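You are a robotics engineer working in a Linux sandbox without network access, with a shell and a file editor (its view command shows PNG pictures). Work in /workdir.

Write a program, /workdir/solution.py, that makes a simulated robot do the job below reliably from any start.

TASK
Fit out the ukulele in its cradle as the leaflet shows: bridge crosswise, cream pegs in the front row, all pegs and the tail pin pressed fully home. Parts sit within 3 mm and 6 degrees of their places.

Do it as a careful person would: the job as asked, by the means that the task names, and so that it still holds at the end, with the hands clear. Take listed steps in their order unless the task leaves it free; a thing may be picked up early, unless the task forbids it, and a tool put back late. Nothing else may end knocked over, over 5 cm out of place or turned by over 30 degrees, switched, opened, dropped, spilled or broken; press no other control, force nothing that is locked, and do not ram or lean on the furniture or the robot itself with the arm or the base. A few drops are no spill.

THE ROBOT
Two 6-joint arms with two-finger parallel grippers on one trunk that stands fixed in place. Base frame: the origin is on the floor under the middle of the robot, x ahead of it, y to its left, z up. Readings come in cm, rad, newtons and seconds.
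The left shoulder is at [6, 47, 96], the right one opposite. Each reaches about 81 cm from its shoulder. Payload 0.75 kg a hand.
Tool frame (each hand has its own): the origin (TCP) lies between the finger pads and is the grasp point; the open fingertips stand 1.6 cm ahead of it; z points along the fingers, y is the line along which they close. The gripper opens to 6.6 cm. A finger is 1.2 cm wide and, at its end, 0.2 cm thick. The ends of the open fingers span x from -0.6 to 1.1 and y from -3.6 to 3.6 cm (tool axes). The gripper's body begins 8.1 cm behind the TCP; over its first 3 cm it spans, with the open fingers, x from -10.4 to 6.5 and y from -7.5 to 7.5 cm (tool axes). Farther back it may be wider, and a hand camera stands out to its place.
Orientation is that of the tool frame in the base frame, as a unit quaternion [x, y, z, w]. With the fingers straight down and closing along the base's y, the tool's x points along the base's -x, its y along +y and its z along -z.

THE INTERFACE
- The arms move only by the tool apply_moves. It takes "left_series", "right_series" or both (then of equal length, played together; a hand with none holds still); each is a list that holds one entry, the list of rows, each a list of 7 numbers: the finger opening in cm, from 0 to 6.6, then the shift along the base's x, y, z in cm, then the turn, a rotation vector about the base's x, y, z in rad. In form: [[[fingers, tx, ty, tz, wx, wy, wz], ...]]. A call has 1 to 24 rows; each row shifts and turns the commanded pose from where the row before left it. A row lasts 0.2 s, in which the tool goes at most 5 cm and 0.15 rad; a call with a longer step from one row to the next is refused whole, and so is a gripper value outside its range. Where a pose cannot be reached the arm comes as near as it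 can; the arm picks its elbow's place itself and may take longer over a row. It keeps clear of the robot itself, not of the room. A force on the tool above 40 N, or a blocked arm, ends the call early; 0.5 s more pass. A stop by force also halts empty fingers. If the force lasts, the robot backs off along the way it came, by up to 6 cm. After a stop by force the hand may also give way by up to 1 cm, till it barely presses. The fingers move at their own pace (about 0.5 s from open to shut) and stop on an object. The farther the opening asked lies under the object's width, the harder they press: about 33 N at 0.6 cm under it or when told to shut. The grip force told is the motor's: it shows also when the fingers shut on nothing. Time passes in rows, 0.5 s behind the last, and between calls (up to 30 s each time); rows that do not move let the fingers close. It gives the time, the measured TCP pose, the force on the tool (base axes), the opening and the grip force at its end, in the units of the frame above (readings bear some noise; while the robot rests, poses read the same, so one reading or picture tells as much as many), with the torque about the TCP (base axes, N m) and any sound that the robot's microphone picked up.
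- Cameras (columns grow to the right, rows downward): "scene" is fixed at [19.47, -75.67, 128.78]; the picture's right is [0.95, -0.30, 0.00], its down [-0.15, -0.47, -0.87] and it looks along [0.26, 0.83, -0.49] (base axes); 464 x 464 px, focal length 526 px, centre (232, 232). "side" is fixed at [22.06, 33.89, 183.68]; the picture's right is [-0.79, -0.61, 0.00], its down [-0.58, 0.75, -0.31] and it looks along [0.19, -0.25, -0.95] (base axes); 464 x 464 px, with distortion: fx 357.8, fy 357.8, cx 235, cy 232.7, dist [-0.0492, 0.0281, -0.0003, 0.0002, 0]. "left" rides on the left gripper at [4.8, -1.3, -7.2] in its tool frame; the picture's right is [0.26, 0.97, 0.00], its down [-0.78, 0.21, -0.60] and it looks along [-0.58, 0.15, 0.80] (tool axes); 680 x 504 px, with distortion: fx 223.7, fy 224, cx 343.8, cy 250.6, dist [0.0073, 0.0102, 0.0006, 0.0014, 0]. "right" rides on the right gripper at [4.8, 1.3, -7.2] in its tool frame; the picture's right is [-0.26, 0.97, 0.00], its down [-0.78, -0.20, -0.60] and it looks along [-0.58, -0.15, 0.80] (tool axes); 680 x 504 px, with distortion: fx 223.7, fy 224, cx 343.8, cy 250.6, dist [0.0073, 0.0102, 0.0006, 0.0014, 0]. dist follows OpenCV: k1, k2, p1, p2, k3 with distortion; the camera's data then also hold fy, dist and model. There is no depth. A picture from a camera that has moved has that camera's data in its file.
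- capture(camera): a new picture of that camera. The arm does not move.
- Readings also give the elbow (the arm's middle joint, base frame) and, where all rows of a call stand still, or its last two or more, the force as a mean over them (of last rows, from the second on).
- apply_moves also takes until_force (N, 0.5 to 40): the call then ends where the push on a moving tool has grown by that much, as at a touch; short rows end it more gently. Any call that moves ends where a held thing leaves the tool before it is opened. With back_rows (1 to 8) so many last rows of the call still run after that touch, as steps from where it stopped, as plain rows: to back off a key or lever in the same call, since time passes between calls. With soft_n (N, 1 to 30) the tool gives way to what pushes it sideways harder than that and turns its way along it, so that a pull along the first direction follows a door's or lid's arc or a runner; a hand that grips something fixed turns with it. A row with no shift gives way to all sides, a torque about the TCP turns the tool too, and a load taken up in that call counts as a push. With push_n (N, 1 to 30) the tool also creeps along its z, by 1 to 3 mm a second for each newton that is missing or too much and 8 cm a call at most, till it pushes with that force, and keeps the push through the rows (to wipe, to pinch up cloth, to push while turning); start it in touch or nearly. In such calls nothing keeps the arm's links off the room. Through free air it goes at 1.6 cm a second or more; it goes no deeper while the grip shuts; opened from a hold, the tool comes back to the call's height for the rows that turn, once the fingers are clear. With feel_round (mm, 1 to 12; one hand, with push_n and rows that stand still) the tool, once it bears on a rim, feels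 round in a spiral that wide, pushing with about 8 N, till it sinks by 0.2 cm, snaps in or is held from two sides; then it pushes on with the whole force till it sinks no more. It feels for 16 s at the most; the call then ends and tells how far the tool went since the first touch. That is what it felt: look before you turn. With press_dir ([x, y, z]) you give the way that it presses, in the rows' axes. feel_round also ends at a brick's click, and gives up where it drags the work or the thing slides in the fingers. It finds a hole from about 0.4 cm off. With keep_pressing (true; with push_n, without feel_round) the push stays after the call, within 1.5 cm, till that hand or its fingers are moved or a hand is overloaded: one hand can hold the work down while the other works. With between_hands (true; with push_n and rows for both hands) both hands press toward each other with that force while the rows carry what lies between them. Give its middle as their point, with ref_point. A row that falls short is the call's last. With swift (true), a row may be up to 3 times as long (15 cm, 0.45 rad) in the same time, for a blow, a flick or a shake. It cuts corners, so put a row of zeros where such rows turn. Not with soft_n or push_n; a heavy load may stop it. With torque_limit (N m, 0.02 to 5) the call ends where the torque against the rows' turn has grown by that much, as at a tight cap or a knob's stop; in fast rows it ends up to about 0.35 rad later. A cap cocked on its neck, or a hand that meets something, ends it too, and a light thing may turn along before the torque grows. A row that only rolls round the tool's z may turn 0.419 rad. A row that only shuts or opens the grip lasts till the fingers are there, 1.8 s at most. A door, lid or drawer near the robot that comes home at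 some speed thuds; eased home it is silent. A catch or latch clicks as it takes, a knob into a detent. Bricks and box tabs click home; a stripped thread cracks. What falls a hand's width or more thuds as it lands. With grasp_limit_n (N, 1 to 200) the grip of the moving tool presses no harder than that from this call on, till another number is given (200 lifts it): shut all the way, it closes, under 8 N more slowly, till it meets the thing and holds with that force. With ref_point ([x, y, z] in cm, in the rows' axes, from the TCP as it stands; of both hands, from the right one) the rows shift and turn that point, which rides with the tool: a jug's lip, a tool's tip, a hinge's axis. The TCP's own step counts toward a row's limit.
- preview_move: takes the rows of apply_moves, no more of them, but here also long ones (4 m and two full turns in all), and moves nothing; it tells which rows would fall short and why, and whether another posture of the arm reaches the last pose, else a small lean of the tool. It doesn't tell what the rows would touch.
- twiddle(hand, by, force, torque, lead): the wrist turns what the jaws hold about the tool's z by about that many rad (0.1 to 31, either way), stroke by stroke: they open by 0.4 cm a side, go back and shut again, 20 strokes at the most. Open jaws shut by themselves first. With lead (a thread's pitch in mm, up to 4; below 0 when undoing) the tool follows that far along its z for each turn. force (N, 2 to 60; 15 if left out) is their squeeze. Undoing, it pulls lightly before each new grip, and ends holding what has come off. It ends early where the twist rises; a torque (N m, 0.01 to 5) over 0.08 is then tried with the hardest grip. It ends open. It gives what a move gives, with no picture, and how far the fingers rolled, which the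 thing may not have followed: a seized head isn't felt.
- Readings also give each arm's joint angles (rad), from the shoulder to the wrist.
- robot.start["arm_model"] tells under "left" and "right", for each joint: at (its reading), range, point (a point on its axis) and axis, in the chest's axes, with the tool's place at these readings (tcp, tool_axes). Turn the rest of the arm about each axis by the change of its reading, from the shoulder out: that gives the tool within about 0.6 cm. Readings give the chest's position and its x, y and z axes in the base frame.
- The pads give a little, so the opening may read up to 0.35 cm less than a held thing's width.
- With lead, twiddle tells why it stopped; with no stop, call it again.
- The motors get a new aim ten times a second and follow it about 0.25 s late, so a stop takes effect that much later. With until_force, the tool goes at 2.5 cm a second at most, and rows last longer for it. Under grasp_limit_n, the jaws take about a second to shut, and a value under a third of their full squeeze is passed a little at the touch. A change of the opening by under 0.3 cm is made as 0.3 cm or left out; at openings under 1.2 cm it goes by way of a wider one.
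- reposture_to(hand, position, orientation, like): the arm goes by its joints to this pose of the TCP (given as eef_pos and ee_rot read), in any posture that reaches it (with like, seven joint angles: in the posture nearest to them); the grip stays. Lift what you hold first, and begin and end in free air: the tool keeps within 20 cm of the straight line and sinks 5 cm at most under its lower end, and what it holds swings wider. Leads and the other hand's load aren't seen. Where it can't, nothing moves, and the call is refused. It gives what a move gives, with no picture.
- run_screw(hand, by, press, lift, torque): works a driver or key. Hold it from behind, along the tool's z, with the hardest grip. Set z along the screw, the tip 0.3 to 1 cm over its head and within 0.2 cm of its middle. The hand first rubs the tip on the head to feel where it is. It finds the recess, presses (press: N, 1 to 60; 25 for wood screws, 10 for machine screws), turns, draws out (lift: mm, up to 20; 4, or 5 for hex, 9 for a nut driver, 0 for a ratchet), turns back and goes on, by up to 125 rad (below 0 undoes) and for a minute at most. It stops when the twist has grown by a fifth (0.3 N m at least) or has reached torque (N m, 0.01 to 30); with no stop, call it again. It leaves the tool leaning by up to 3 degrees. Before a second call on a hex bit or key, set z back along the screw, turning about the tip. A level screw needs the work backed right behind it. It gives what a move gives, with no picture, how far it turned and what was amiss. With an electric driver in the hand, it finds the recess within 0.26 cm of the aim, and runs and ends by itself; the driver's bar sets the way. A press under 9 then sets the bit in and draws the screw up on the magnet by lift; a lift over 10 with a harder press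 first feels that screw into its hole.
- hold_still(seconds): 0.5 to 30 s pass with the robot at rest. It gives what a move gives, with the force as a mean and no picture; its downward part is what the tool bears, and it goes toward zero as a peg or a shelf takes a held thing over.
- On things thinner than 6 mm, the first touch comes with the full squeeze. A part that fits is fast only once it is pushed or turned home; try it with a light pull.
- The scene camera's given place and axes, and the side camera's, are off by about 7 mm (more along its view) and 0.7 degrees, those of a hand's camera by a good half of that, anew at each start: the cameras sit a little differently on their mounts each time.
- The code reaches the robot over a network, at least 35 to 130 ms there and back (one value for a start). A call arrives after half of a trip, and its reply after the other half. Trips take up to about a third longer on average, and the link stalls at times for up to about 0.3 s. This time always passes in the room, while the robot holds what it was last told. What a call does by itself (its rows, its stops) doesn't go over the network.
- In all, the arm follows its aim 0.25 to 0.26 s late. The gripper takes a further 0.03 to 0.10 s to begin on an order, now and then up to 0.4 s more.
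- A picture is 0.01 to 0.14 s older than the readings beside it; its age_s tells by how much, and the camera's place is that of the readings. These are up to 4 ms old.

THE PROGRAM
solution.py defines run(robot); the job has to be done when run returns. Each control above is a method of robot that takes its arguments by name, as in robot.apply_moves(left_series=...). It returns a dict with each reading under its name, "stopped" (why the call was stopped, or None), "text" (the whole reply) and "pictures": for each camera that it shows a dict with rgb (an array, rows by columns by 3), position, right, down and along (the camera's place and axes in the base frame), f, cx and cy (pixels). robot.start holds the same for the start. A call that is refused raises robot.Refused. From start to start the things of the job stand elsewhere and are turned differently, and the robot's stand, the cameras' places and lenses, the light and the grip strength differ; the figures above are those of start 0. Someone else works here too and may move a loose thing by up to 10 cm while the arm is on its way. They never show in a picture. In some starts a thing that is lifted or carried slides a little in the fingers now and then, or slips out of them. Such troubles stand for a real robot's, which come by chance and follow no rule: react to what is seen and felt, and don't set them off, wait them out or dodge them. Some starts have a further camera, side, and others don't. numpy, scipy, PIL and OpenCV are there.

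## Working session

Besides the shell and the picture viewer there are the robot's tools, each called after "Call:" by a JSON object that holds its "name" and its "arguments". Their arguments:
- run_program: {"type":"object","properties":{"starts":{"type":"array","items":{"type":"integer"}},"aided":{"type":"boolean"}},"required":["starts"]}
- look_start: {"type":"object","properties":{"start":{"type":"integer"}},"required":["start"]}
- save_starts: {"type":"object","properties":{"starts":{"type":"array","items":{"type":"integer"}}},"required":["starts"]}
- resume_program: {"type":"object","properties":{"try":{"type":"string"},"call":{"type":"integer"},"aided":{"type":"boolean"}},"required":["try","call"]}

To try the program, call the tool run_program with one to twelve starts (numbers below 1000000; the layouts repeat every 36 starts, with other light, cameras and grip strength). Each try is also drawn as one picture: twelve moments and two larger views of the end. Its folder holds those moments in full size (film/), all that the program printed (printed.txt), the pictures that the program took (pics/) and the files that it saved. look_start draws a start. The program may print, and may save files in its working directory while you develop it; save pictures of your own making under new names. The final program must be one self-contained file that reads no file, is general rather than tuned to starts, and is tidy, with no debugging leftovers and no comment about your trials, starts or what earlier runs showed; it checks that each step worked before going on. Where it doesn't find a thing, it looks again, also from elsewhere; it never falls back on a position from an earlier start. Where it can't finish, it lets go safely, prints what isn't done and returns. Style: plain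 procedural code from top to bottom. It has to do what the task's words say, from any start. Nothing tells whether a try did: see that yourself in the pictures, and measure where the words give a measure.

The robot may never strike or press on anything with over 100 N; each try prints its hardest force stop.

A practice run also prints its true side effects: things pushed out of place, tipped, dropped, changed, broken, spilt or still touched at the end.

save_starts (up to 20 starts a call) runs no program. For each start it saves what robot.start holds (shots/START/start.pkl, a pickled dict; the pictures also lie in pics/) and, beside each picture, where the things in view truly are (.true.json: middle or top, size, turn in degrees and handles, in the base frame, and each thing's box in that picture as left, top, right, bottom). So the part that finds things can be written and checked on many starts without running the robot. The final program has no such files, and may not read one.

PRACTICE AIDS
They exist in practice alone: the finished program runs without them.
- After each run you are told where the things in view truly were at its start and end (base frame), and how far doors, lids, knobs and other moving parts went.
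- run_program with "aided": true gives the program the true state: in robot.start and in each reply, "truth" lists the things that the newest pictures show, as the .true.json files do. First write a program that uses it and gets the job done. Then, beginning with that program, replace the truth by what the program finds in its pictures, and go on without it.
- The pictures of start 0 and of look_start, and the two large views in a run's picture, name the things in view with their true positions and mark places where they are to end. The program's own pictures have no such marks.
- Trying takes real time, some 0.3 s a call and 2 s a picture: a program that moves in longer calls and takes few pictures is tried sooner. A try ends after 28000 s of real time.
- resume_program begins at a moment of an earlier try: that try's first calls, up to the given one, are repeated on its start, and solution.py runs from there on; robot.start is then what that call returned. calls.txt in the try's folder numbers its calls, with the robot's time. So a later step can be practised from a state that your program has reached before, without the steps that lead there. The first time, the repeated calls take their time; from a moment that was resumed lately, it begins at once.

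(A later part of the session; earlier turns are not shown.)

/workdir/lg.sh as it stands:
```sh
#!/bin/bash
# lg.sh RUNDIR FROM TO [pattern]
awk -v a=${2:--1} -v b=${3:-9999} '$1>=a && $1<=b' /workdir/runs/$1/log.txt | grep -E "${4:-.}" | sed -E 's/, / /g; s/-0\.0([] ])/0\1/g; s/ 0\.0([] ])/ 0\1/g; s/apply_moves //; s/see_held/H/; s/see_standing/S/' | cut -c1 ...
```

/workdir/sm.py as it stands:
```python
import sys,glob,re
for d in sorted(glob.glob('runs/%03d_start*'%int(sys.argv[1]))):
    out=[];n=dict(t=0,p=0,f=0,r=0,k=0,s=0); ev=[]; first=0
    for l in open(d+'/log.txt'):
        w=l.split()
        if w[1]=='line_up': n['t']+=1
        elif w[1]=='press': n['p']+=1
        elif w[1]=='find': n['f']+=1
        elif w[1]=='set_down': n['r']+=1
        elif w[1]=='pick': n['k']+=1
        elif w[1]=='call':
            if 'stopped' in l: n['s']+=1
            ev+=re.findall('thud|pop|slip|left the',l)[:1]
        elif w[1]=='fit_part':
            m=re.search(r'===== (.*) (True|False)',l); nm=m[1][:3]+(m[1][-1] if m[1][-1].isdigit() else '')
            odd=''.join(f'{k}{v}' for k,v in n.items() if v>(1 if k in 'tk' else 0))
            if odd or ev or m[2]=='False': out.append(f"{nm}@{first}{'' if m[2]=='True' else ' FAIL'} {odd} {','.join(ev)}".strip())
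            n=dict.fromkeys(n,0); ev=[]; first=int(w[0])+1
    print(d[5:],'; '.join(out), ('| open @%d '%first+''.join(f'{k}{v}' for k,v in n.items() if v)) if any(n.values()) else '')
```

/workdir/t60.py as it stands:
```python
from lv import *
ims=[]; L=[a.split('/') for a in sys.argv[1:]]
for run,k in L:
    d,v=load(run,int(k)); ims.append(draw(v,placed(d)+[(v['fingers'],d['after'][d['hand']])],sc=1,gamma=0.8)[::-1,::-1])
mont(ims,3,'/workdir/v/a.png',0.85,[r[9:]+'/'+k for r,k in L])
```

Call:
{"name": "run_program", "arguments": {"starts": [200,201,202,203,204,205,206,207,209,211]}}

```text
start 200: the program ran to its end; ended at 1168 s after 724 calls; force stops 0; side effects: none; picture: runs/036_start200/film.png
truly, at the start (base frame, cm): round soundboard middle [60.9, 35.9, 74.9], turned 22.0 degrees; cream bone saddle middle [39.0, 28.5, 75.4], turned -90.0 degrees; black string nut middle [46.2, 28.3, 74.9], turned 29.0 degrees; dark fretboard middle [40.0, -8.9, 75.2], turned -111.0 degrees; shell medallion middle [39.7, 10.2, 74.7], turned -74.0 degrees; shell medallion middle [43.2, 15.4, 74.7], turned 93.0 degrees; cream tuning peg middle [37.0, -30.5, 76.3], turned -90.0 degrees; cream tuning peg middle [37.0, -35.5, 76.3], turned -90.0 degrees; cream tuning peg middle [37.0, -40.5, 76.3], turned -90.0 degrees; cream tuning peg middle [37.0, -45.5, 76.3], turned -90.0 degrees; black tuning peg middle [42.5, -30.5, 76.3], turned -90.0 degrees; black tuning peg middle [42.5, -35.5, 76.3], turned -90.0 degrees; black tuning peg middle [42.5, -40.5, 76.3], turned -90.0 degrees; black tuning peg middle [42.5, -45.5, 76.3], turned -90.0 degrees; brass tail pin middle [39.7, -50.5, 76.0], turned -90.0 degrees; ukulele body middle [56.0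, -10.7, 76.9], turned -90.0 degrees
truly, at the end (base frame, cm): round soundboard middle [56.2, 7.3, 78.1], turned 93.0 degrees; cream bone saddle middle [56.2, 7.4, 79.2], turned 93.0 degrees; black string nut middle [55.9, -24.4, 78.1], turned -90.0 degrees; dark fretboard middle [56.0, -13.7, 78.2], turned -90.0 degrees; shell medallion middle [53.4, -1.1, 77.9], turned -137.0 degrees; shell medallion middle [58.8, -1.2, 77.9], turned -1.0 degrees; cream tuning peg middle [53.6, -28.1, 78.3], turned 31.0 degrees; cream tuning peg middle [53.6, -31.1, 78.3], turned 44.0 degrees; cream tuning peg middle [53.5, -34.1, 78.4], turned -105.0 degrees; cream tuning peg middle [53.4, -37.1, 78.4], turned 44.0 degrees; black tuning peg middle [58.2, -28.1, 78.4], turned -107.0 degrees; black tuning peg middle [58.1, -31.1, 78.3], turned 30.0 degrees; black tuning peg middle [58.1, -34.1, 78.3], turned 45.0 degrees; black tuning peg middle [58.1, -37.1, 78.4], turned -105.0 degrees; brass tail pin middle [56.2, 15.7, 78.0], turned 15.0 degrees
The ukulele is fitted out.
172 looks 724 calls 1168 s; wall 1335

start 201: the program ran to its end; ended at 1177 s after 725 calls; force stops 2, the hardest at 40 N; side effects: none; picture: runs/036_start201/film.png
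truly, at the start (base frame, cm): round soundboard middle [58.4, 32.6, 74.9], turned 178.0 degrees; cream bone saddle middle [39.0, 28.5, 75.4], turned -90.0 degrees; black string nut middle [41.8, 9.6, 74.9], turned 49.0 degrees; dark fretboard middle [41.6, -12.4, 75.0], turned -94.0 degrees; shell medallion middle [33.1, -5.6, 74.7], turned -31.0 degrees; shell medallion middle [36.6, 16.0, 74.7], turned 161.0 degrees; cream tuning peg middle [37.0, -30.5, 76.3], turned -90.0 degrees; cream tuning peg middle [37.0, -35.5, 76.3], turned -90.0 degrees; cream tuning peg middle [37.0, -40.5, 76.3], turned -90.0 degrees; cream tuning peg middle [37.0, -45.5, 76.3], turned -90.0 degrees; black tuning peg middle [42.5, -30.5, 76.3], turned -90.0 degrees; black tuning peg middle [42.5, -35.5, 76.3], turned -90.0 degrees; black tuning peg middle [42.5, -40.5, 76.3], turned -90.0 degrees; black tuning peg middle [42.5, -45.5, 76.3], turned -90.0 degrees; brass tail pin middle [39.7, -50.5, 76.0], turned -90.0 degrees; ukulele body middle [56.0, -10.7, 76.9], turned -90.0 degrees
truly, at the end (base frame, cm): round soundboard middle [56.2, 7.3, 78.1], turned -89.0 degrees; cream bone saddle middle [56.2, 7.4, 79.2], turned 91.0 degrees; black string nut middle [55.9, -24.4, 78.1], turned 90.0 degrees; dark fretboard middle [56.0, -13.6, 78.2], turned -90.0 degrees; shell medallion middle [58.8, -1.0, 77.9], turned -105.0 degrees; shell medallion middle [53.4, -1.1, 77.9], turned 89.0 degrees; cream tuning peg middle [53.6, -28.1, 78.4], turned 29.0 degrees; cream tuning peg middle [53.5, -31.1, 78.4], turned 30.0 degrees; cream tuning peg middle [53.5, -34.0, 78.4], turned -106.0 degrees; cream tuning peg middle [53.5, -37.1, 78.4], turned 42.0 degrees; black tuning peg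 middle [58.2, -28.1, 78.3], turned -104.0 degrees; black tuning peg middle [58.2, -31.1, 78.4], turned 27.0 degrees; black tuning peg middle [58.1, -34.1, 78.4], turned -91.0 degrees; black tuning peg middle [58.1, -37.1, 78.4], turned -108.0 degrees; brass tail pin middle [56.2, 15.7, 78.0], turned -62.0 degrees
The ukulele is fitted out.
168 looks 725 calls 1177 s; wall 1312

start 202: the program ran to its end; ended at 1124 s after 705 calls; force stops 1, the hardest at 40 N; side effects: none; picture: runs/036_start202/film.png
truly, at the start (base frame, cm): round soundboard middle [57.2, 38.2, 74.9], turned -133.0 degrees; cream bone saddle middle [39.0, 28.5, 75.4], turned -90.0 degrees; black string nut middle [64.0, 22.8, 74.9], turned -25.0 degrees; dark fretboard middle [38.7, -4.2, 75.1], turned -89.0 degrees; shell medallion middle [37.6, -22.1, 74.7], turned 54.0 degrees; shell medallion middle [39.6, 16.1, 74.7], turned -118.0 degrees; cream tuning peg middle [37.0, -30.5, 76.3], turned -90.0 degrees; cream tuning peg middle [37.0, -35.5, 76.3], turned -90.0 degrees; cream tuning peg middle [37.0, -40.5, 76.3], turned -90.0 degrees; cream tuning peg middle [37.0, -45.5, 76.3], turned -90.0 degrees; black tuning peg middle [42.5, -30.5, 76.3], turned -90.0 degrees; black tuning peg middle [42.5, -35.5, 76.3], turned -90.0 degrees; black tuning peg middle [42.5, -40.5, 76.3], turned -90.0 degrees; black tuning peg middle [42.5, -45.5, 76.3], turned -90.0 degrees; brass tail pin middle [39.7, -50.5, 76.0], turned -90.0 degrees; ukulele body middle [56.0, -10.7, 76.9], turned -90.0 degrees
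truly, at the end (base frame, cm): round soundboard middle [56.2, 7.4, 78.1], turned -88.0 degrees; cream bone saddle middle [56.2, 7.4, 79.2], turned 92.0 degrees; black string nut middle [55.9, -24.4, 78.1], turned -90.0 degrees; dark fretboard middle [56.0, -13.6, 78.2], turned -90.0 degrees; shell medallion middle [58.8, -1.1, 77.9], turned 148.0 degrees; shell medallion middle [53.4, -1.1, 77.9], turned -47.0 degrees; cream tuning peg middle [53.6, -28.1, 78.4], turned 15.0 degrees; cream tuning peg middle [53.6, -31.1, 78.4], turned 30.0 degrees; cream tuning peg middle [53.5, -34.1, 78.4], turned 29.0 degrees; cream tuning peg middle [53.5, -37.1, 78.4], turned 44.0 degrees; black tuning peg middle [58.2, -28.1, 78.3], turned 15.0 degrees; black tuning peg middle [58.2, -31.1, 78.5], turned 32.0 degrees; black tuning peg middle [58.1, -34.1, 78.4], turned -91.0 degrees; black tuning peg middle [58.1, -37.2, 78.4], turned 29.0 degrees; brass tail pin middle [56.2, 15.7, 78.0], turned -76.0 degrees
The ukulele is fitted out.
165 looks 705 calls 1124 s; wall 1232

start 203: the program ran to its end; ended at 1474 s after 865 calls; force stops 0; side effects: none; picture: runs/036_start203/film.png
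truly, at the start (base frame, cm): round soundboard middle [66.5, 45.1, 74.9], turned -33.0 degrees; cream bone saddle middle [44.0, 43.5, 75.4], turned -90.0 degrees; black string nut middle [47.4, 50.6, 74.9], turned -1.0 degrees; dark fretboard middle [43.2, 6.3, 75.2], turned -82.0 degrees; shell medallion middle [45.3, 30.2, 74.7], turned -36.0 degrees; shell medallion middle [44.6, -9.8, 74.7], turned -68.0 degrees; cream tuning peg middle [42.0, -15.5, 76.3], turned -90.0 degrees; cream tuning peg middle [42.0, -20.5, 76.3], turned -90.0 degrees; cream tuning peg middle [42.0, -25.5, 76.3], turned -90.0 degrees; cream tuning peg middle [42.0, -30.5, 76.3], turned -90.0 degrees; black tuning peg middle [47.5, -15.5, 76.3], turned -90.0 degrees; black tuning peg middle [47.5, -20.5, 76.3], turned -90.0 degrees; black tuning peg middle [47.5, -25.5, 76.3], turned -90.0 degrees; black tuning peg middle [47.5, -30.5, 76.3], turned -90.0 degrees; brass tail pin middle [44.7, -35.5, 76.0], turned -90.0 degrees; ukulele body middle [61.0, 4.3, 76.9], turned -90.0 degrees
truly, at the end (base frame, cm): round soundboard middle [61.2, 22.4, 78.1], turned -88.0 degrees; cream bone saddle middle [61.3, 22.4, 79.2], turned -88.0 degrees; black string nut middle [47.4, 50.6, 74.9], turned -1.0 degrees; dark fretboard middle [62.1, 1.4, 78.9], turned -86.0 degrees; shell medallion middle [63.9, 13.9, 77.9], turned 32.0 degrees; shell medallion middle [58.4, 13.9, 77.9], turned -75.0 degrees; cream tuning peg middle [58.6, -13.1, 78.4], turned -164.0 degrees; cream tuning peg middle [58.5, -16.1, 78.4], turned -137.0 degrees; cream tuning peg middle [58.5, -19.1, 78.4], turned -15.0 degrees; cream tuning peg middle [58.5, -22.1, 78.4], turned -1.0 degrees; black tuning peg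 middle [63.2, -13.1, 78.4], turned -60.0 degrees; black tuning peg middle [63.2, -16.1, 78.3], turned -30.0 degrees; black tuning peg middle [63.1, -19.1, 78.4], turned -120.0 degrees; black tuning peg middle [63.1, -22.1, 78.4], turned -121.0 degrees; brass tail pin middle [61.2, 30.7, 78.0], turned -20.0 degrees
Not done: fretboard, nut
197 looks 865 calls 1474 s; wall 1739

start 204: the program ran to its end; ended at 1232 s after 836 calls; force stops 1, the hardest at 40 N; side effects: none; picture: runs/036_start204/film.png
truly, at the start (base frame, cm): round soundboard middle [53.6, 36.5, 74.9], turned -39.0 degrees; cream bone saddle middle [39.0, 28.5, 75.4], turned -90.0 degrees; black string nut middle [43.8, -3.6, 74.9], turned 124.0 degrees; dark fretboard middle [38.5, -8.5, 75.2], turned -90.0 degrees; shell medallion middle [35.8, 8.8, 74.7], turned 45.0 degrees; shell medallion middle [32.3, -1.6, 74.7], turned -21.0 degrees; cream tuning peg middle [37.0, -30.5, 76.3], turned -90.0 degrees; cream tuning peg middle [37.0, -35.5, 76.3], turned -90.0 degrees; cream tuning peg middle [37.0, -40.5, 76.3], turned -90.0 degrees; cream tuning peg middle [37.0, -45.5, 76.3], turned -90.0 degrees; black tuning peg middle [42.5, -30.5, 76.3], turned -90.0 degrees; black tuning peg middle [42.5, -35.5, 76.3], turned -90.0 degrees; black tuning peg middle [42.5, -40.5, 76.3], turned -90.0 degrees; black tuning peg middle [42.5, -45.5, 76.3], turned -90.0 degrees; brass tail pin middle [39.7, -50.5, 76.0], turned -90.0 degrees; ukulele body middle [56.0, -10.7, 76.9], turned -90.0 degrees
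truly, at the end (base frame, cm): round soundboard middle [56.2, 7.5, 78.1], turned -86.0 degrees; cream bone saddle middle [56.2, 7.5, 79.2], turned 94.0 degrees; black string nut middle [56.0, -24.3, 78.1], turned 90.0 degrees; dark fretboard middle [56.0, -13.5, 78.2], turned -90.0 degrees; shell medallion middle [58.8, -0.9, 77.9], turned -14.0 degrees; shell medallion middle [53.4, -0.9, 77.9], turned -88.0 degrees; cream tuning peg middle [53.6, -28.0, 78.4], turned 32.0 degrees; cream tuning peg middle [53.6, -31.0, 78.4], turned 44.0 degrees; cream tuning peg middle [53.5, -34.0, 78.4], turned -105.0 degrees; cream tuning peg middle [53.5, -37.0, 78.4], turned 43.0 degrees; black tuning peg middle [58.2, -28.0, 78.4], turned 16.0 degrees; black tuning peg middle [58.2, -31.0, 78.3], turned 31.0 degrees; black tuning peg middle [58.2, -34.0, 78.4], turned 43.0 degrees; black tuning peg middle [58.1, -37.0, 78.4], turned -105.0 degrees; brass tail pin middle [56.2, 15.8, 78.0], turned -32.0 degrees
The ukulele is fitted out.
186 looks 836 calls 1232 s; wall 1433

start 205: the program ran to its end; ended at 1117 s after 676 calls; force stops 1, the hardest at 40 N; side effects: none; picture: runs/036_start205/film.png
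truly, at the start (base frame, cm): round soundboard middle [62.1, 37.6, 74.9], turned 39.0 degrees; cream bone saddle middle [39.0, 28.5, 75.4], turned -90.0 degrees; black string nut middle [42.8, 10.8, 74.9], turned -63.0 degrees; dark fretboard middle [34.9, -0.6, 75.1], turned -94.0 degrees; shell medallion middle [33.5, -16.3, 74.7], turned -145.0 degrees; shell medallion middle [49.5, 39.2, 74.7], turned 59.0 degrees; cream tuning peg middle [37.0, -30.5, 76.3], turned -90.0 degrees; cream tuning peg middle [37.0, -35.5, 76.3], turned -90.0 degrees; cream tuning peg middle [37.0, -40.5, 76.3], turned -90.0 degrees; cream tuning peg middle [37.0, -45.5, 76.3], turned -90.0 degrees; black tuning peg middle [42.5, -30.5, 76.3], turned -90.0 degrees; black tuning peg middle [42.5, -35.5, 76.3], turned -90.0 degrees; black tuning peg middle [42.5, -40.5, 76.3], turned -90.0 degrees; black tuning peg middle [42.5, -45.5, 76.3], turned -90.0 degrees; brass tail pin middle [39.7, -50.5, 76.0], turned -90.0 degrees; ukulele body middle [56.0, -10.7, 76.9], turned -90.0 degrees
truly, at the end (base frame, cm): round soundboard middle [56.1, 7.5, 78.1], turned 89.0 degrees; cream bone saddle middle [56.1, 7.5, 79.2], turned 90.0 degrees; black string nut middle [56.0, -24.3, 78.1], turned -90.0 degrees; dark fretboard middle [56.0, -13.6, 78.2], turned -90.0 degrees; shell medallion middle [53.4, -0.9, 77.9], turned -59.0 degrees; shell medallion middle [58.7, -1.0, 77.9], turned 122.0 degrees; cream tuning peg middle [53.6, -27.9, 78.4], turned 30.0 degrees; cream tuning peg middle [53.6, -30.9, 78.4], turned 30.0 degrees; cream tuning peg middle [53.6, -33.9, 78.4], turned -122.0 degrees; cream tuning peg middle [53.6, -36.9, 78.4], turned -106.0 degrees; black tuning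 peg middle [58.2, -27.9, 78.3], turned -107.0 degrees; black tuning peg middle [58.2, -30.9, 78.4], turned 30.0 degrees; black tuning peg middle [58.2, -33.9, 78.4], turned -107.0 degrees; black tuning peg middle [58.2, -36.9, 78.4], turned -107.0 degrees; brass tail pin middle [56.1, 15.9, 78.0], turned -76.0 degrees
The ukulele is fitted out.
165 looks 676 calls 1117 s; wall 1261

start 206: the program ran to its end; ended at 1122 s after 719 calls; force stops 0; side effects: none; picture: runs/036_start206/film.png
truly, at the start (base frame, cm): round soundboard middle [63.4, 32.5, 74.9], turned -65.0 degrees; cream bone saddle middle [39.0, 28.5, 75.4], turned -90.0 degrees; black string nut middle [38.4, 9.3, 74.9], turned -74.0 degrees; dark fretboard middle [34.9, -12.4, 75.0], turned -88.0 degrees; shell medallion middle [52.7, 43.1, 74.7], turned 131.0 degrees; shell medallion middle [37.4, 3.2, 74.7], turned -79.0 degrees; cream tuning peg middle [37.0, -30.5, 76.3], turned -90.0 degrees; cream tuning peg middle [37.0, -35.5, 76.3], turned -90.0 degrees; cream tuning peg middle [37.0, -40.5, 76.3], turned -90.0 degrees; cream tuning peg middle [37.0, -45.5, 76.3], turned -90.0 degrees; black tuning peg middle [42.5, -30.5, 76.3], turned -90.0 degrees; black tuning peg middle [42.5, -35.5, 76.3], turned -90.0 degrees; black tuning peg middle [42.5, -40.5, 76.3], turned -90.0 degrees; black tuning peg middle [42.5, -45.5, 76.3], turned -90.0 degrees; brass tail pin middle [39.7, -50.5, 76.0], turned -90.0 degrees; ukulele body middle [56.0, -10.7, 76.9], turned -90.0 degrees
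truly, at the end (base frame, cm): round soundboard middle [56.2, 7.4, 78.1], turned -90.0 degrees; cream bone saddle middle [56.2, 7.4, 79.2], turned 90.0 degrees; black string nut middle [56.0, -24.4, 78.1], turned -90.0 degrees; dark fretboard middle [56.1, -13.6, 78.2], turned -90.0 degrees; shell medallion middle [53.4, -1.0, 77.9], turned 166.0 degrees; shell medallion middle [58.8, -1.0, 77.9], turned -150.0 degrees; cream tuning peg middle [53.6, -28.0, 78.4], turned -121.0 degrees; cream tuning peg middle [53.6, -31.0, 78.4], turned 29.0 degrees; cream tuning peg middle [53.6, -34.0, 78.3], turned -107.0 degrees; cream tuning peg middle [53.5, -37.0, 78.3], turned 45.0 degrees; black tuning peg middle [58.2, -28.0, 78.5], turned -106.0 degrees; black tuning peg middle [58.2, -31.0, 78.4], turned 28.0 degrees; black tuning peg middle [58.2, -34.0, 78.4], turned 74.0 degrees; black tuning peg middle [58.1, -37.0, 78.4], turned -105.0 degrees; brass tail pin middle [56.2, 15.8, 78.0], turned -31.0 degrees
The ukulele is fitted out.
173 looks 719 calls 1122 s; wall 1268

start 207: the program ran to its end; ended at 1215 s after 793 calls; force stops 0; side effects: none; picture: runs/036_start207/film.png
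truly, at the start (base frame, cm): round soundboard middle [62.6, 39.1, 74.9], turned -132.0 degrees; cream bone saddle middle [44.0, 38.5, 75.4], turned -90.0 degrees; black string nut middle [37.2, 29.7, 74.9], turned -23.0 degrees; dark fretboard middle [43.2, 2.0, 75.2], turned -111.0 degrees; shell medallion middle [47.9, 22.8, 74.7], turned -126.0 degrees; shell medallion middle [50.9, 46.7, 74.7], turned 142.0 degrees; cream tuning peg middle [42.0, -20.5, 76.3], turned -90.0 degrees; cream tuning peg middle [42.0, -25.5, 76.3], turned -90.0 degrees; cream tuning peg middle [42.0, -30.5, 76.3], turned -90.0 degrees; cream tuning peg middle [42.0, -35.5, 76.3], turned -90.0 degrees; black tuning peg middle [47.5, -20.5, 76.3], turned -90.0 degrees; black tuning peg middle [47.5, -25.5, 76.3], turned -90.0 degrees; black tuning peg middle [47.5, -30.5, 76.3], turned -90.0 degrees; black tuning peg middle [47.5, -35.5, 76.3], turned -90.0 degrees; brass tail pin middle [44.7, -40.5, 76.0], turned -90.0 degrees; ukulele body middle [61.0, -0.7, 76.9], turned -90.0 degrees
truly, at the end (base frame, cm): round soundboard middle [61.2, 17.4, 78.1], turned -90.0 degrees; cream bone saddle middle [61.2, 17.4, 79.3], turned 90.0 degrees; black string nut middle [61.0, -14.3, 78.1], turned -90.0 degrees; dark fretboard middle [61.0, -3.6, 78.2], turned -90.0 degrees; shell medallion middle [63.9, 9.0, 77.9], turned -45.0 degrees; shell medallion middle [58.5, 9.0, 77.9], turned -179.0 degrees; cream tuning peg middle [58.6, -18.0, 78.5], turned -16.0 degrees; cream tuning peg middle [58.6, -21.0, 78.4], turned -45.0 degrees; cream tuning peg middle [58.6, -24.0, 78.4], turned -29.0 degrees; cream tuning peg middle [58.6, -27.0, 78.4], turned -14.0 degrees; black tuning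 peg middle [63.3, -18.0, 78.4], turned -44.0 degrees; black tuning peg middle [63.2, -21.0, 78.4], turned -6.0 degrees; black tuning peg middle [63.2, -24.0, 78.4], turned -19.0 degrees; black tuning peg middle [63.2, -27.1, 78.4], turned 0.0 degrees; brass tail pin middle [61.2, 25.8, 78.0], turned 113.0 degrees
The ukulele is fitted out.
176 looks 793 calls 1214 s; wall 1357

start 209: the program ran to its end; ended at 1157 s after 764 calls; force stops 1, the hardest at 40 N; side effects: none; picture: runs/036_start209/film.png
truly, at the start (base frame, cm): round soundboard middle [53.1, 33.7, 74.9], turned 129.0 degrees; cream bone saddle middle [39.0, 33.5, 75.4], turned -90.0 degrees; black string nut middle [44.4, 43.9, 74.9], turned 81.0 degrees; dark fretboard middle [39.5, -10.0, 75.2], turned -87.0 degrees; shell medallion middle [33.7, 4.9, 74.7], turned -111.0 degrees; shell medallion middle [36.1, 20.0, 74.7], turned 68.0 degrees; cream tuning peg middle [37.0, -25.5, 76.3], turned -90.0 degrees; cream tuning peg middle [37.0, -30.5, 76.3], turned -90.0 degrees; cream tuning peg middle [37.0, -35.5, 76.3], turned -90.0 degrees; cream tuning peg middle [37.0, -40.5, 76.3], turned -90.0 degrees; black tuning peg middle [42.5, -25.5, 76.3], turned -90.0 degrees; black tuning peg middle [42.5, -30.5, 76.3], turned -90.0 degrees; black tuning peg middle [42.5, -35.5, 76.3], turned -90.0 degrees; black tuning peg middle [42.5, -40.5, 76.3], turned -90.0 degrees; brass tail pin middle [39.7, -45.5, 76.0], turned -90.0 degrees; ukulele body middle [56.0, -5.7, 76.9], turned -90.0 degrees
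truly, at the end (base frame, cm): round soundboard middle [56.2, 12.4, 78.1], turned 89.0 degrees; cream bone saddle middle [56.2, 12.4, 79.2], turned -90.0 degrees; black string nut middle [56.0, -19.4, 78.1], turned -90.0 degrees; dark fretboard middle [56.1, -8.7, 78.2], turned -90.0 degrees; shell medallion middle [53.5, 3.9, 77.9], turned -150.0 degrees; shell medallion middle [58.9, 3.9, 77.9], turned 145.0 degrees; cream tuning peg middle [53.6, -23.1, 78.3], turned -1.0 degrees; cream tuning peg middle [53.6, -26.1, 78.4], turned 14.0 degrees; cream tuning peg middle [53.5, -29.1, 78.4], turned 30.0 degrees; cream tuning peg middle [53.5, -32.1, 78.4], turned -123.0 degrees; black tuning peg middle [58.2, -23.1, 78.4], turned -104.0 degrees; black tuning peg middle [58.2, -26.1, 78.4], turned 16.0 degrees; black tuning peg middle [58.1, -29.1, 78.4], turned -1.0 degrees; black tuning peg middle [58.0, -32.1, 78.4], turned -106.0 degrees; brass tail pin middle [56.2, 20.7, 78.0], turned -33.0 degrees
The ukulele is fitted out.
180 looks 764 calls 1157 s; wall 1309

start 211: the program ran to its end; ended at 1357 s after 863 calls; force stops 0; side effects: none; picture: runs/036_start211/film.png
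truly, at the start (base frame, cm): round soundboard middle [64.5, 21.9, 74.9], turned 38.0 degrees; cream bone saddle middle [34.0, 23.5, 75.4], turned -90.0 degrees; black string nut middle [40.6, 30.8, 74.9], turned 2.0 degrees; dark fretboard middle [34.8, -2.3, 75.1], turned -72.0 degrees; shell medallion middle [52.0, 23.8, 74.7], turned -148.0 degrees; shell medallion middle [44.8, 23.9, 74.7], turned 177.0 degrees; cream tuning peg middle [32.0, -35.5, 76.3], turned -90.0 degrees; cream tuning peg middle [32.0, -40.5, 76.3], turned -90.0 degrees; cream tuning peg middle [32.0, -45.5, 76.3], turned -90.0 degrees; cream tuning peg middle [32.0, -50.5, 76.3], turned -90.0 degrees; black tuning peg middle [37.5, -35.5, 76.3], turned -90.0 degrees; black tuning peg middle [37.5, -40.5, 76.3], turned -90.0 degrees; black tuning peg middle [37.5, -45.5, 76.3], turned -90.0 degrees; black tuning peg middle [37.5, -50.5, 76.3], turned -90.0 degrees; brass tail pin middle [34.7, -55.5, 76.0], turned -90.0 degrees; ukulele body middle [51.0, -15.7, 76.9], turned -90.0 degrees
truly, at the end (base frame, cm): round soundboard middle [51.2, 2.3, 78.1], turned 92.0 degrees; cream bone saddle middle [51.2, 2.3, 79.2], turned 92.0 degrees; black string nut middle [51.0, -29.4, 78.1], turned 90.0 degrees; dark fretboard middle [51.0, -18.7, 78.2], turned -90.0 degrees; shell medallion middle [53.8, -6.2, 77.9], turned -89.0 degrees; shell medallion middle [48.5, -6.1, 77.9], turned -136.0 degrees; cream tuning peg middle [48.6, -33.1, 78.4], turned -122.0 degrees; cream tuning peg middle [48.6, -36.1, 78.4], turned -137.0 degrees; cream tuning peg middle [48.6, -39.1, 78.4], turned -121.0 degrees; cream tuning peg middle [48.6, -42.1, 78.4], turned -120.0 degrees; black tuning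 peg middle [53.2, -33.1, 78.4], turned -103.0 degrees; black tuning peg middle [53.2, -36.1, 78.4], turned -122.0 degrees; black tuning peg middle [53.2, -39.1, 78.4], turned 43.0 degrees; black tuning peg middle [53.1, -42.1, 78.4], turned -107.0 degrees; brass tail pin middle [51.2, 10.7, 78.0], turned -134.0 degrees
The ukulele is fitted out.
196 looks 863 calls 1356 s; wall 1541
```

```bash
cd /workdir && python3 sm.py 36; ./lg.sh 036_start203 13 62 | grep -v sink | grep -v line_up | cut -c1-150
```

```text
036_start200 nut@22 r1k2; sad@38 t2; tai@49 r1k2; med1@65 t2; bla2@93 p1; cre1@124 p1; cre2@137 p1; cre3@150 p1 
036_start201 sou@0 t2; tai@42 p1r1k2; med1@64 t2k2s2; bla1@84 p1; cre2@133 p1; cre3@146 p1 
036_start202 nut@22 r1k2; tai@47 r1k2; med1@63 s1; med2@71 t2; bla1@81 p1; cre2@130 p1; cre3@143 p1 
036_start203 fre@16 FAIL t13r1k2; nut@60 FAIL f1; tai@73 p1f1r1k4s1 left the; med1@100 k2; bla2@126 p1; cre2@166 p1 
036_start204 nut@24 t3; sad@37 t6; tai@56 t2p1r1k2s1; med2@88 t2; bla2@107 p1; bla3@120 p1; cre2@151 p1; cre3@164 p1 
036_start205 tai@40 p1r1k2; med1@62 f1k2; med2@73 f1k2s1; bla1@85 p1; cre3@143 p1 
036_start206 sad@31 t2; tai@42 p1r1k2; bla2@88 p1; bla3@101 p1; cre2@132 t2p1; cre3@147 p1; cre4@160 p1 
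036_start207 nut@22 t6r1k2; tai@58 t3r1k3; cre1@131 p1; cre3@154 p1 
036_start209 nut@25 t2r1k2; tai@52 p1r1k2; med1@74 t2; med2@85 t2s1; bla1@96 p1; bla3@118 p1; cre1@140 p1 
036_start211 nut@24 t2r1k2; sad@42 t4f1r1k2; tai@81 p1; bla2@121 p1; cre2@161 p1; cre3@174 p1 
13 H -0.00 +0.22 h +0.59 +1.03 r +0.9 +2.4 0 F [5 -2 6] w 1.67 [1.35 -0.01 3.04] uku 0.96/881 sou 0.84/308
14 H +0.06 -0.05 h -0.68 -0.38 r -0.1 +1.7 +0.2 F [-13 7 6] w 1.67 [1.33 -0.01 3.04] uku 0.96/1186 sou 0.74/172 sou 0.82/202
14 push_in 0 +0.06 -0.05 h -0.68 -0.38 r -0.1 +1.7 +0.2
14 enter ----- soundboard True 14
15 inspect soundboard True proud 0.06 +0.03 -0.07 h -0.58 -0.54 r +0.1 +0.2 +1.4 uku 0.96/929 sou 0.85/277
15 fit_part ===== soundboard True 33 calls; now 55 t 109.3 cpu 19.53 wall 118.19
16 S True [43.22 6.03 74.8] uku 0.71/151 fre 0.77/282 fre 0.77/282
17 S True [43.22 6.02 74.8] fre 0.67/140 fre 0.71/149 fre 0.67/146
18 H -17.09 -7.25 h -1.58 -1.37 r +0.8 +0.5 +7.8 F [12 -7 -10] w 4.09 [-5.88 -0.04 6.63] uku 0.76/157 fre 0.77/122 fre 0.76/122
18 pick fretboard True left cost 7.82 w 4.2 tilt 34.37 False
19 H -2.88 -3.37 h +0.82 +1.21 r +7.5 -6.3 +0.7 F [-19 8 3] w 4.09 [-6.79 -0.06 7.19] uku 0.75/316 fre 0.53/84 fre 0.82/137
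20 H -0.14 +0.03 h +1.75 +1.90 r +7.1 -7.6 -0.1 F [-24 11 1] w 4.09 [-6.77 -0.07 7.24] uku 0.34/235 fre 0.69/90 fre 0.76/100
21 H +0.28 +0.05 h +0.71 +0.72 r +6.5 -8.0 +0.1 F [-18 8 5] w 4.09 [-6.79 -0.07 7.25] uku 0.21/236 fre 0.75/129 fre 0.77/129
22 H +0.10 +0.03 h +0.13 +0.28 r +5.4 -7.6 +0.0 F [0 1 9] w 4.1 [-6.81 -0.05 7.22] uku 0.14/255 fre 0.80/135 fre 0.84/137
23 H +0.05 +0.08 h +0.61 +0.61 r +6.3 -7.6 +0.3 F [27 -10 -8] w 4.1 [-6.81 -0.04 7.21] uku 0.16/241 fre 0.77/129 fre 0.79/132
24 H -0.11 +0.27 h +0.04 +0.19 r +5.6 -7.9 +0.2 F [-4 2 6] w 4.1 [-6.79 -0.04 6.93] uku 0.13/256 fre 0.62/83 fre 0.69/124
25 H +0.11 +0.03 h +0.61 +0.67 r +6.2 -8.0 +0.0 F [-24 11 3] w 4.1 [-6.8 -0.04 6.89] uku 0.18/236 fre 0.67/120 fre 0.66/127
26 H -0.10 -0.08 h +0.05 +1.52 r +0.3 -10.7 +0.1 F [-17 8 7] w 4.1 [-7.4 0.01 6.16] uku 0.12/246 fre 0.69/96 fre 0.77/172
27 H +0.22 +0.20 h +0.67 +0.70 r +6.3 -7.9 +0.3 F [-27 14 2] w 4.1 [-7.4 0.02 6.15] uku 0.34/271 fre 0.79/181 fre 0.73/123
28 H +0.28 +0.67 h -0.40 +0.43 r +5.0 -11.3 +3.8 F [-5 1 7] w 4.1 [-7.4 0.63 5.72] uku 0.33/274 fre 0.31/54 fre 0.65/140
28 enter ----- fretboard False 77
29 H -17.85 -7.31 h -1.02 +0.40 r -7.3 -1.2 +4.6 F [3 -2 5] w 4.1 [-7.28 -0.01 4.52] uku 0.48/151 fre 0.56/129 fre 0.68/318
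30 H -17.18 -7.23 h -3.14 -3.04 r +0.5 +0.1 +8.0 F [8 -4 -3] w 4.1 [-7.17 -0.03 4.44] uku 0.48/95 fre 0.74/270 fre 0.73/273
31 set_down True [43.22 6.02 74.8] [43.29 6.18 74.58] 0.43 uku 0.62/265 fre 0.80/350 fre 0.80/350
32 S True [43.29 6.17 74.61] uku 0.62/173 fre 0.75/306 fre 0.75/306
33 S True [43.29 6.17 74.64] uku 0.74/92 fre 0.71/144 fre 0.71/144
34 H -17.24 -6.77 h -1.61 -1.46 r +0.8 +0.2 +8.8 F [12 -7 -11] w 4.1 [-6.04 0 6.59] uku 0.62/160 uku 0.60/160 fre 0.82/130
34 pick fretboard True left cost 8.71 w 4.2 tilt 34.37 False
35 H -3.65 -2.64 h +0.75 +1.18 r +7.8 -6.3 +1.0 F [-18 8 3] w 4.1 [-6.05 0 6.58] uku 0.77/377 fre 0.58/92 fre 0.61/99
36 H +0.09 +0.06 h +1.81 +1.87 r +6.6 -7.5 +0.4 F [-26 12 2] w 4.1 [-6.05 0 6.6] uku 0.57/263 fre 0.51/83 fre 0.51/108
37 H +0.57 -0.96 h +0.75 +0.75 r +6.2 -7.5 -0.6 F [28 -13 -8] w 4.1 [-7.0 -0.13 7.15] uku 0.43/195 fre 0.51/82 fre 0.70/117
38 H +0.40 +0.22 h +0.58 +0.74 r +7.4 -7.6 +1.3 F [-10 6 4] w 4.1 [-6.93 -0.01 7.3] uku 0.19/256 fre 0.67/87 fre 0.83/106
39 H +0.16 -0.16 h +0.70 +0.71 r +6.4 -7.8 -0.1 F [-12 4 3] w 4.1 [-6.94 0 7.32] uku 0.18/234 fre 0.77/98 fre 0.75/97
40 H -0.06 +0.00 h +0.03 +0.75 r +4.7 -10.7 -0.2 F [8 -1 10] w 4.1 [-7.2 -0.02 6.92] uku 0.12/245 fre 0.54/94 fre 0.71/142
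41 H +0.21 -0.01 h +0.44 +0.63 r +6.9 -6.9 +0.7 F [20 -10 0] w 4.1 [-7.09 0 7.1] uku 0.14/198 fre 0.72/112 fre 0.85/141
42 H +0.50 +0.71 h -0.58 -0.28 r +8.1 -7.0 +4.9 F [-11 5 7] w 4.1 [-6.89 0.79 7.13] uku 0.11/199 fre 0.55/93 fre 0.74/100
43 H +0.12 -0.20 h +0.55 +0.57 r +6.4 -7.8 -0.3 F [2 -1 2] w 4.1 [-6.9 0.8 7.13] uku 0.20/230 fre 0.75/102 fre 0.70/143
44 H -0.76 -0.28 h +0.06 +2.12 r -3.7 -10.2 -3.9 F [-16 7 6] w 4.1 [-7.67 0.04 5.7] uku 0.11/172 fre 0.58/85 fre 0.73/158
45 H +0.13 +0.61 h +0.48 +0.67 r +7.1 -7.1 +1.1 F [25 -12 -7] w 4.1 [-7.68 0.03 5.7] uku 0.60/392 fre 0.72/154 fre 0.72/152
46 H +0.09 +0.09 h +0.55 +0.59 r +6.5 -7.6 +0.2 F [-19 10 2] w 4.1 [-7.68 0.02 5.71] uku 0.54/315 fre 0.72/155 fre 0.74/157
47 H -0.14 +0.24 h -0.15 -0.04 r +5.4 -7.2 +0.4 F [2 0 6] w 4.1 [-7.62 0.03 5.62] uku 0.48/353 fre 0.54/124 fre 0.64/137
48 H +0.19 -0.03 h +0.54 +0.58 r +6.5 -8.1 +0.2 F [-10 6 3] w 4.1 [-7.63 0 5.58] uku 0.64/319 fre 0.63/140 fre 0.69/144
49 H -0.11 +0.01 h -0.18 -0.16 r +6.0 -7.0 +0.4 F [-2 2 7] w 4.1 [-7.62 -0.01 5.57] uku 0.59/391 fre 0.58/132 fre 0.62/141
50 H +0.23 +0.05 h +0.59 +0.63 r +6.7 -7.8 -0.2 F [-13 6 4] w 4.1 [-7.62 -0.03 5.56] uku 0.69/326 fre 0.61/137 fre 0.69/145
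51 H +0.07 +0.05 h -0.24 -0.13 r +6.6 -7.2 -0.2 F [-22 10 5] w 4.1 [-7.61 -0.03 5.57] uku 0.60/359 fre 0.57/131 fre 0.65/141
52 H -0.10 -0.13 h +0.57 +0.59 r +6.1 -7.5 -0.1 F [-19 10 2] w 4.1 [-7.62 -0.04 5.55] uku 0.66/348 fre 0.65/145 fre 0.66/142
53 H -0.04 +0.17 h -0.15 -0.12 r +5.9 -7.2 +0.4 F [10 -3 8] w 4.1 [-7.63 -0.04 5.54] uku 0.58/398 fre 0.60/137 fre 0.68/145
54 H +0.20 -0.22 h +0.64 +0.70 r +6.3 -8.0 +0.0 F [-18 10 2] w 4.1 [-7.64 -0.04 5.5] uku 0.67/305 fre 0.61/138 fre 0.67/143
55 H +0.07 -0.17 h -0.15 -0.10 r +5.8 -7.3 0 F [-3 1 8] w 4.1 [-7.64 -0.04 5.48] uku 0.63/368 fre 0.59/133 fre 0.66/143
56 H +0.19 +0.02 h +0.62 +0.62 r +6.2 -7.5 -0.1 F [-27 14 2] w 4.1 [-7.65 -0.05 5.45] uku 0.74/350 fre 0.60/137 fre 0.68/145
57 H +0.26 +0.22 h -0.24 -0.21 r +6.1 -7.0 +0.7 F [21 -11 9] w 4.1 [-7.59 -0.05 5.53] uku 0.57/339 fre 0.59/132 fre 0.64/147
57 push_in 3 +0.17 +0.16 h -0.29 -0.23 r +6.0 -6.8 +0.5
57 enter ----- fretboard True 153
58 inspect fretboard True proud 0.76 +0.42 +0.34 h -0.33 -0.14 r -12.5 +13.7 -0.4 uku 0.86/289 fre 0.32/121 fre 0.75/206
59 fit_part ===== fretboard False 284 calls; now 339 t 566.9 cpu 159.34 wall 703.04
62 survey 6
62 survey 0
62 survey 0
62 find nut True [47.55 49.68 74.04] 0.0
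```

```bash
cd /workdir && rm -f v/a.png; python3 t60.py 036_start203/18 036_start203/19 036_start203/20 036_start203/22 036_start203/36 036_start203/37 036_start203/38 036_start203/46 036_start203/58
```

```text
(no output)
```

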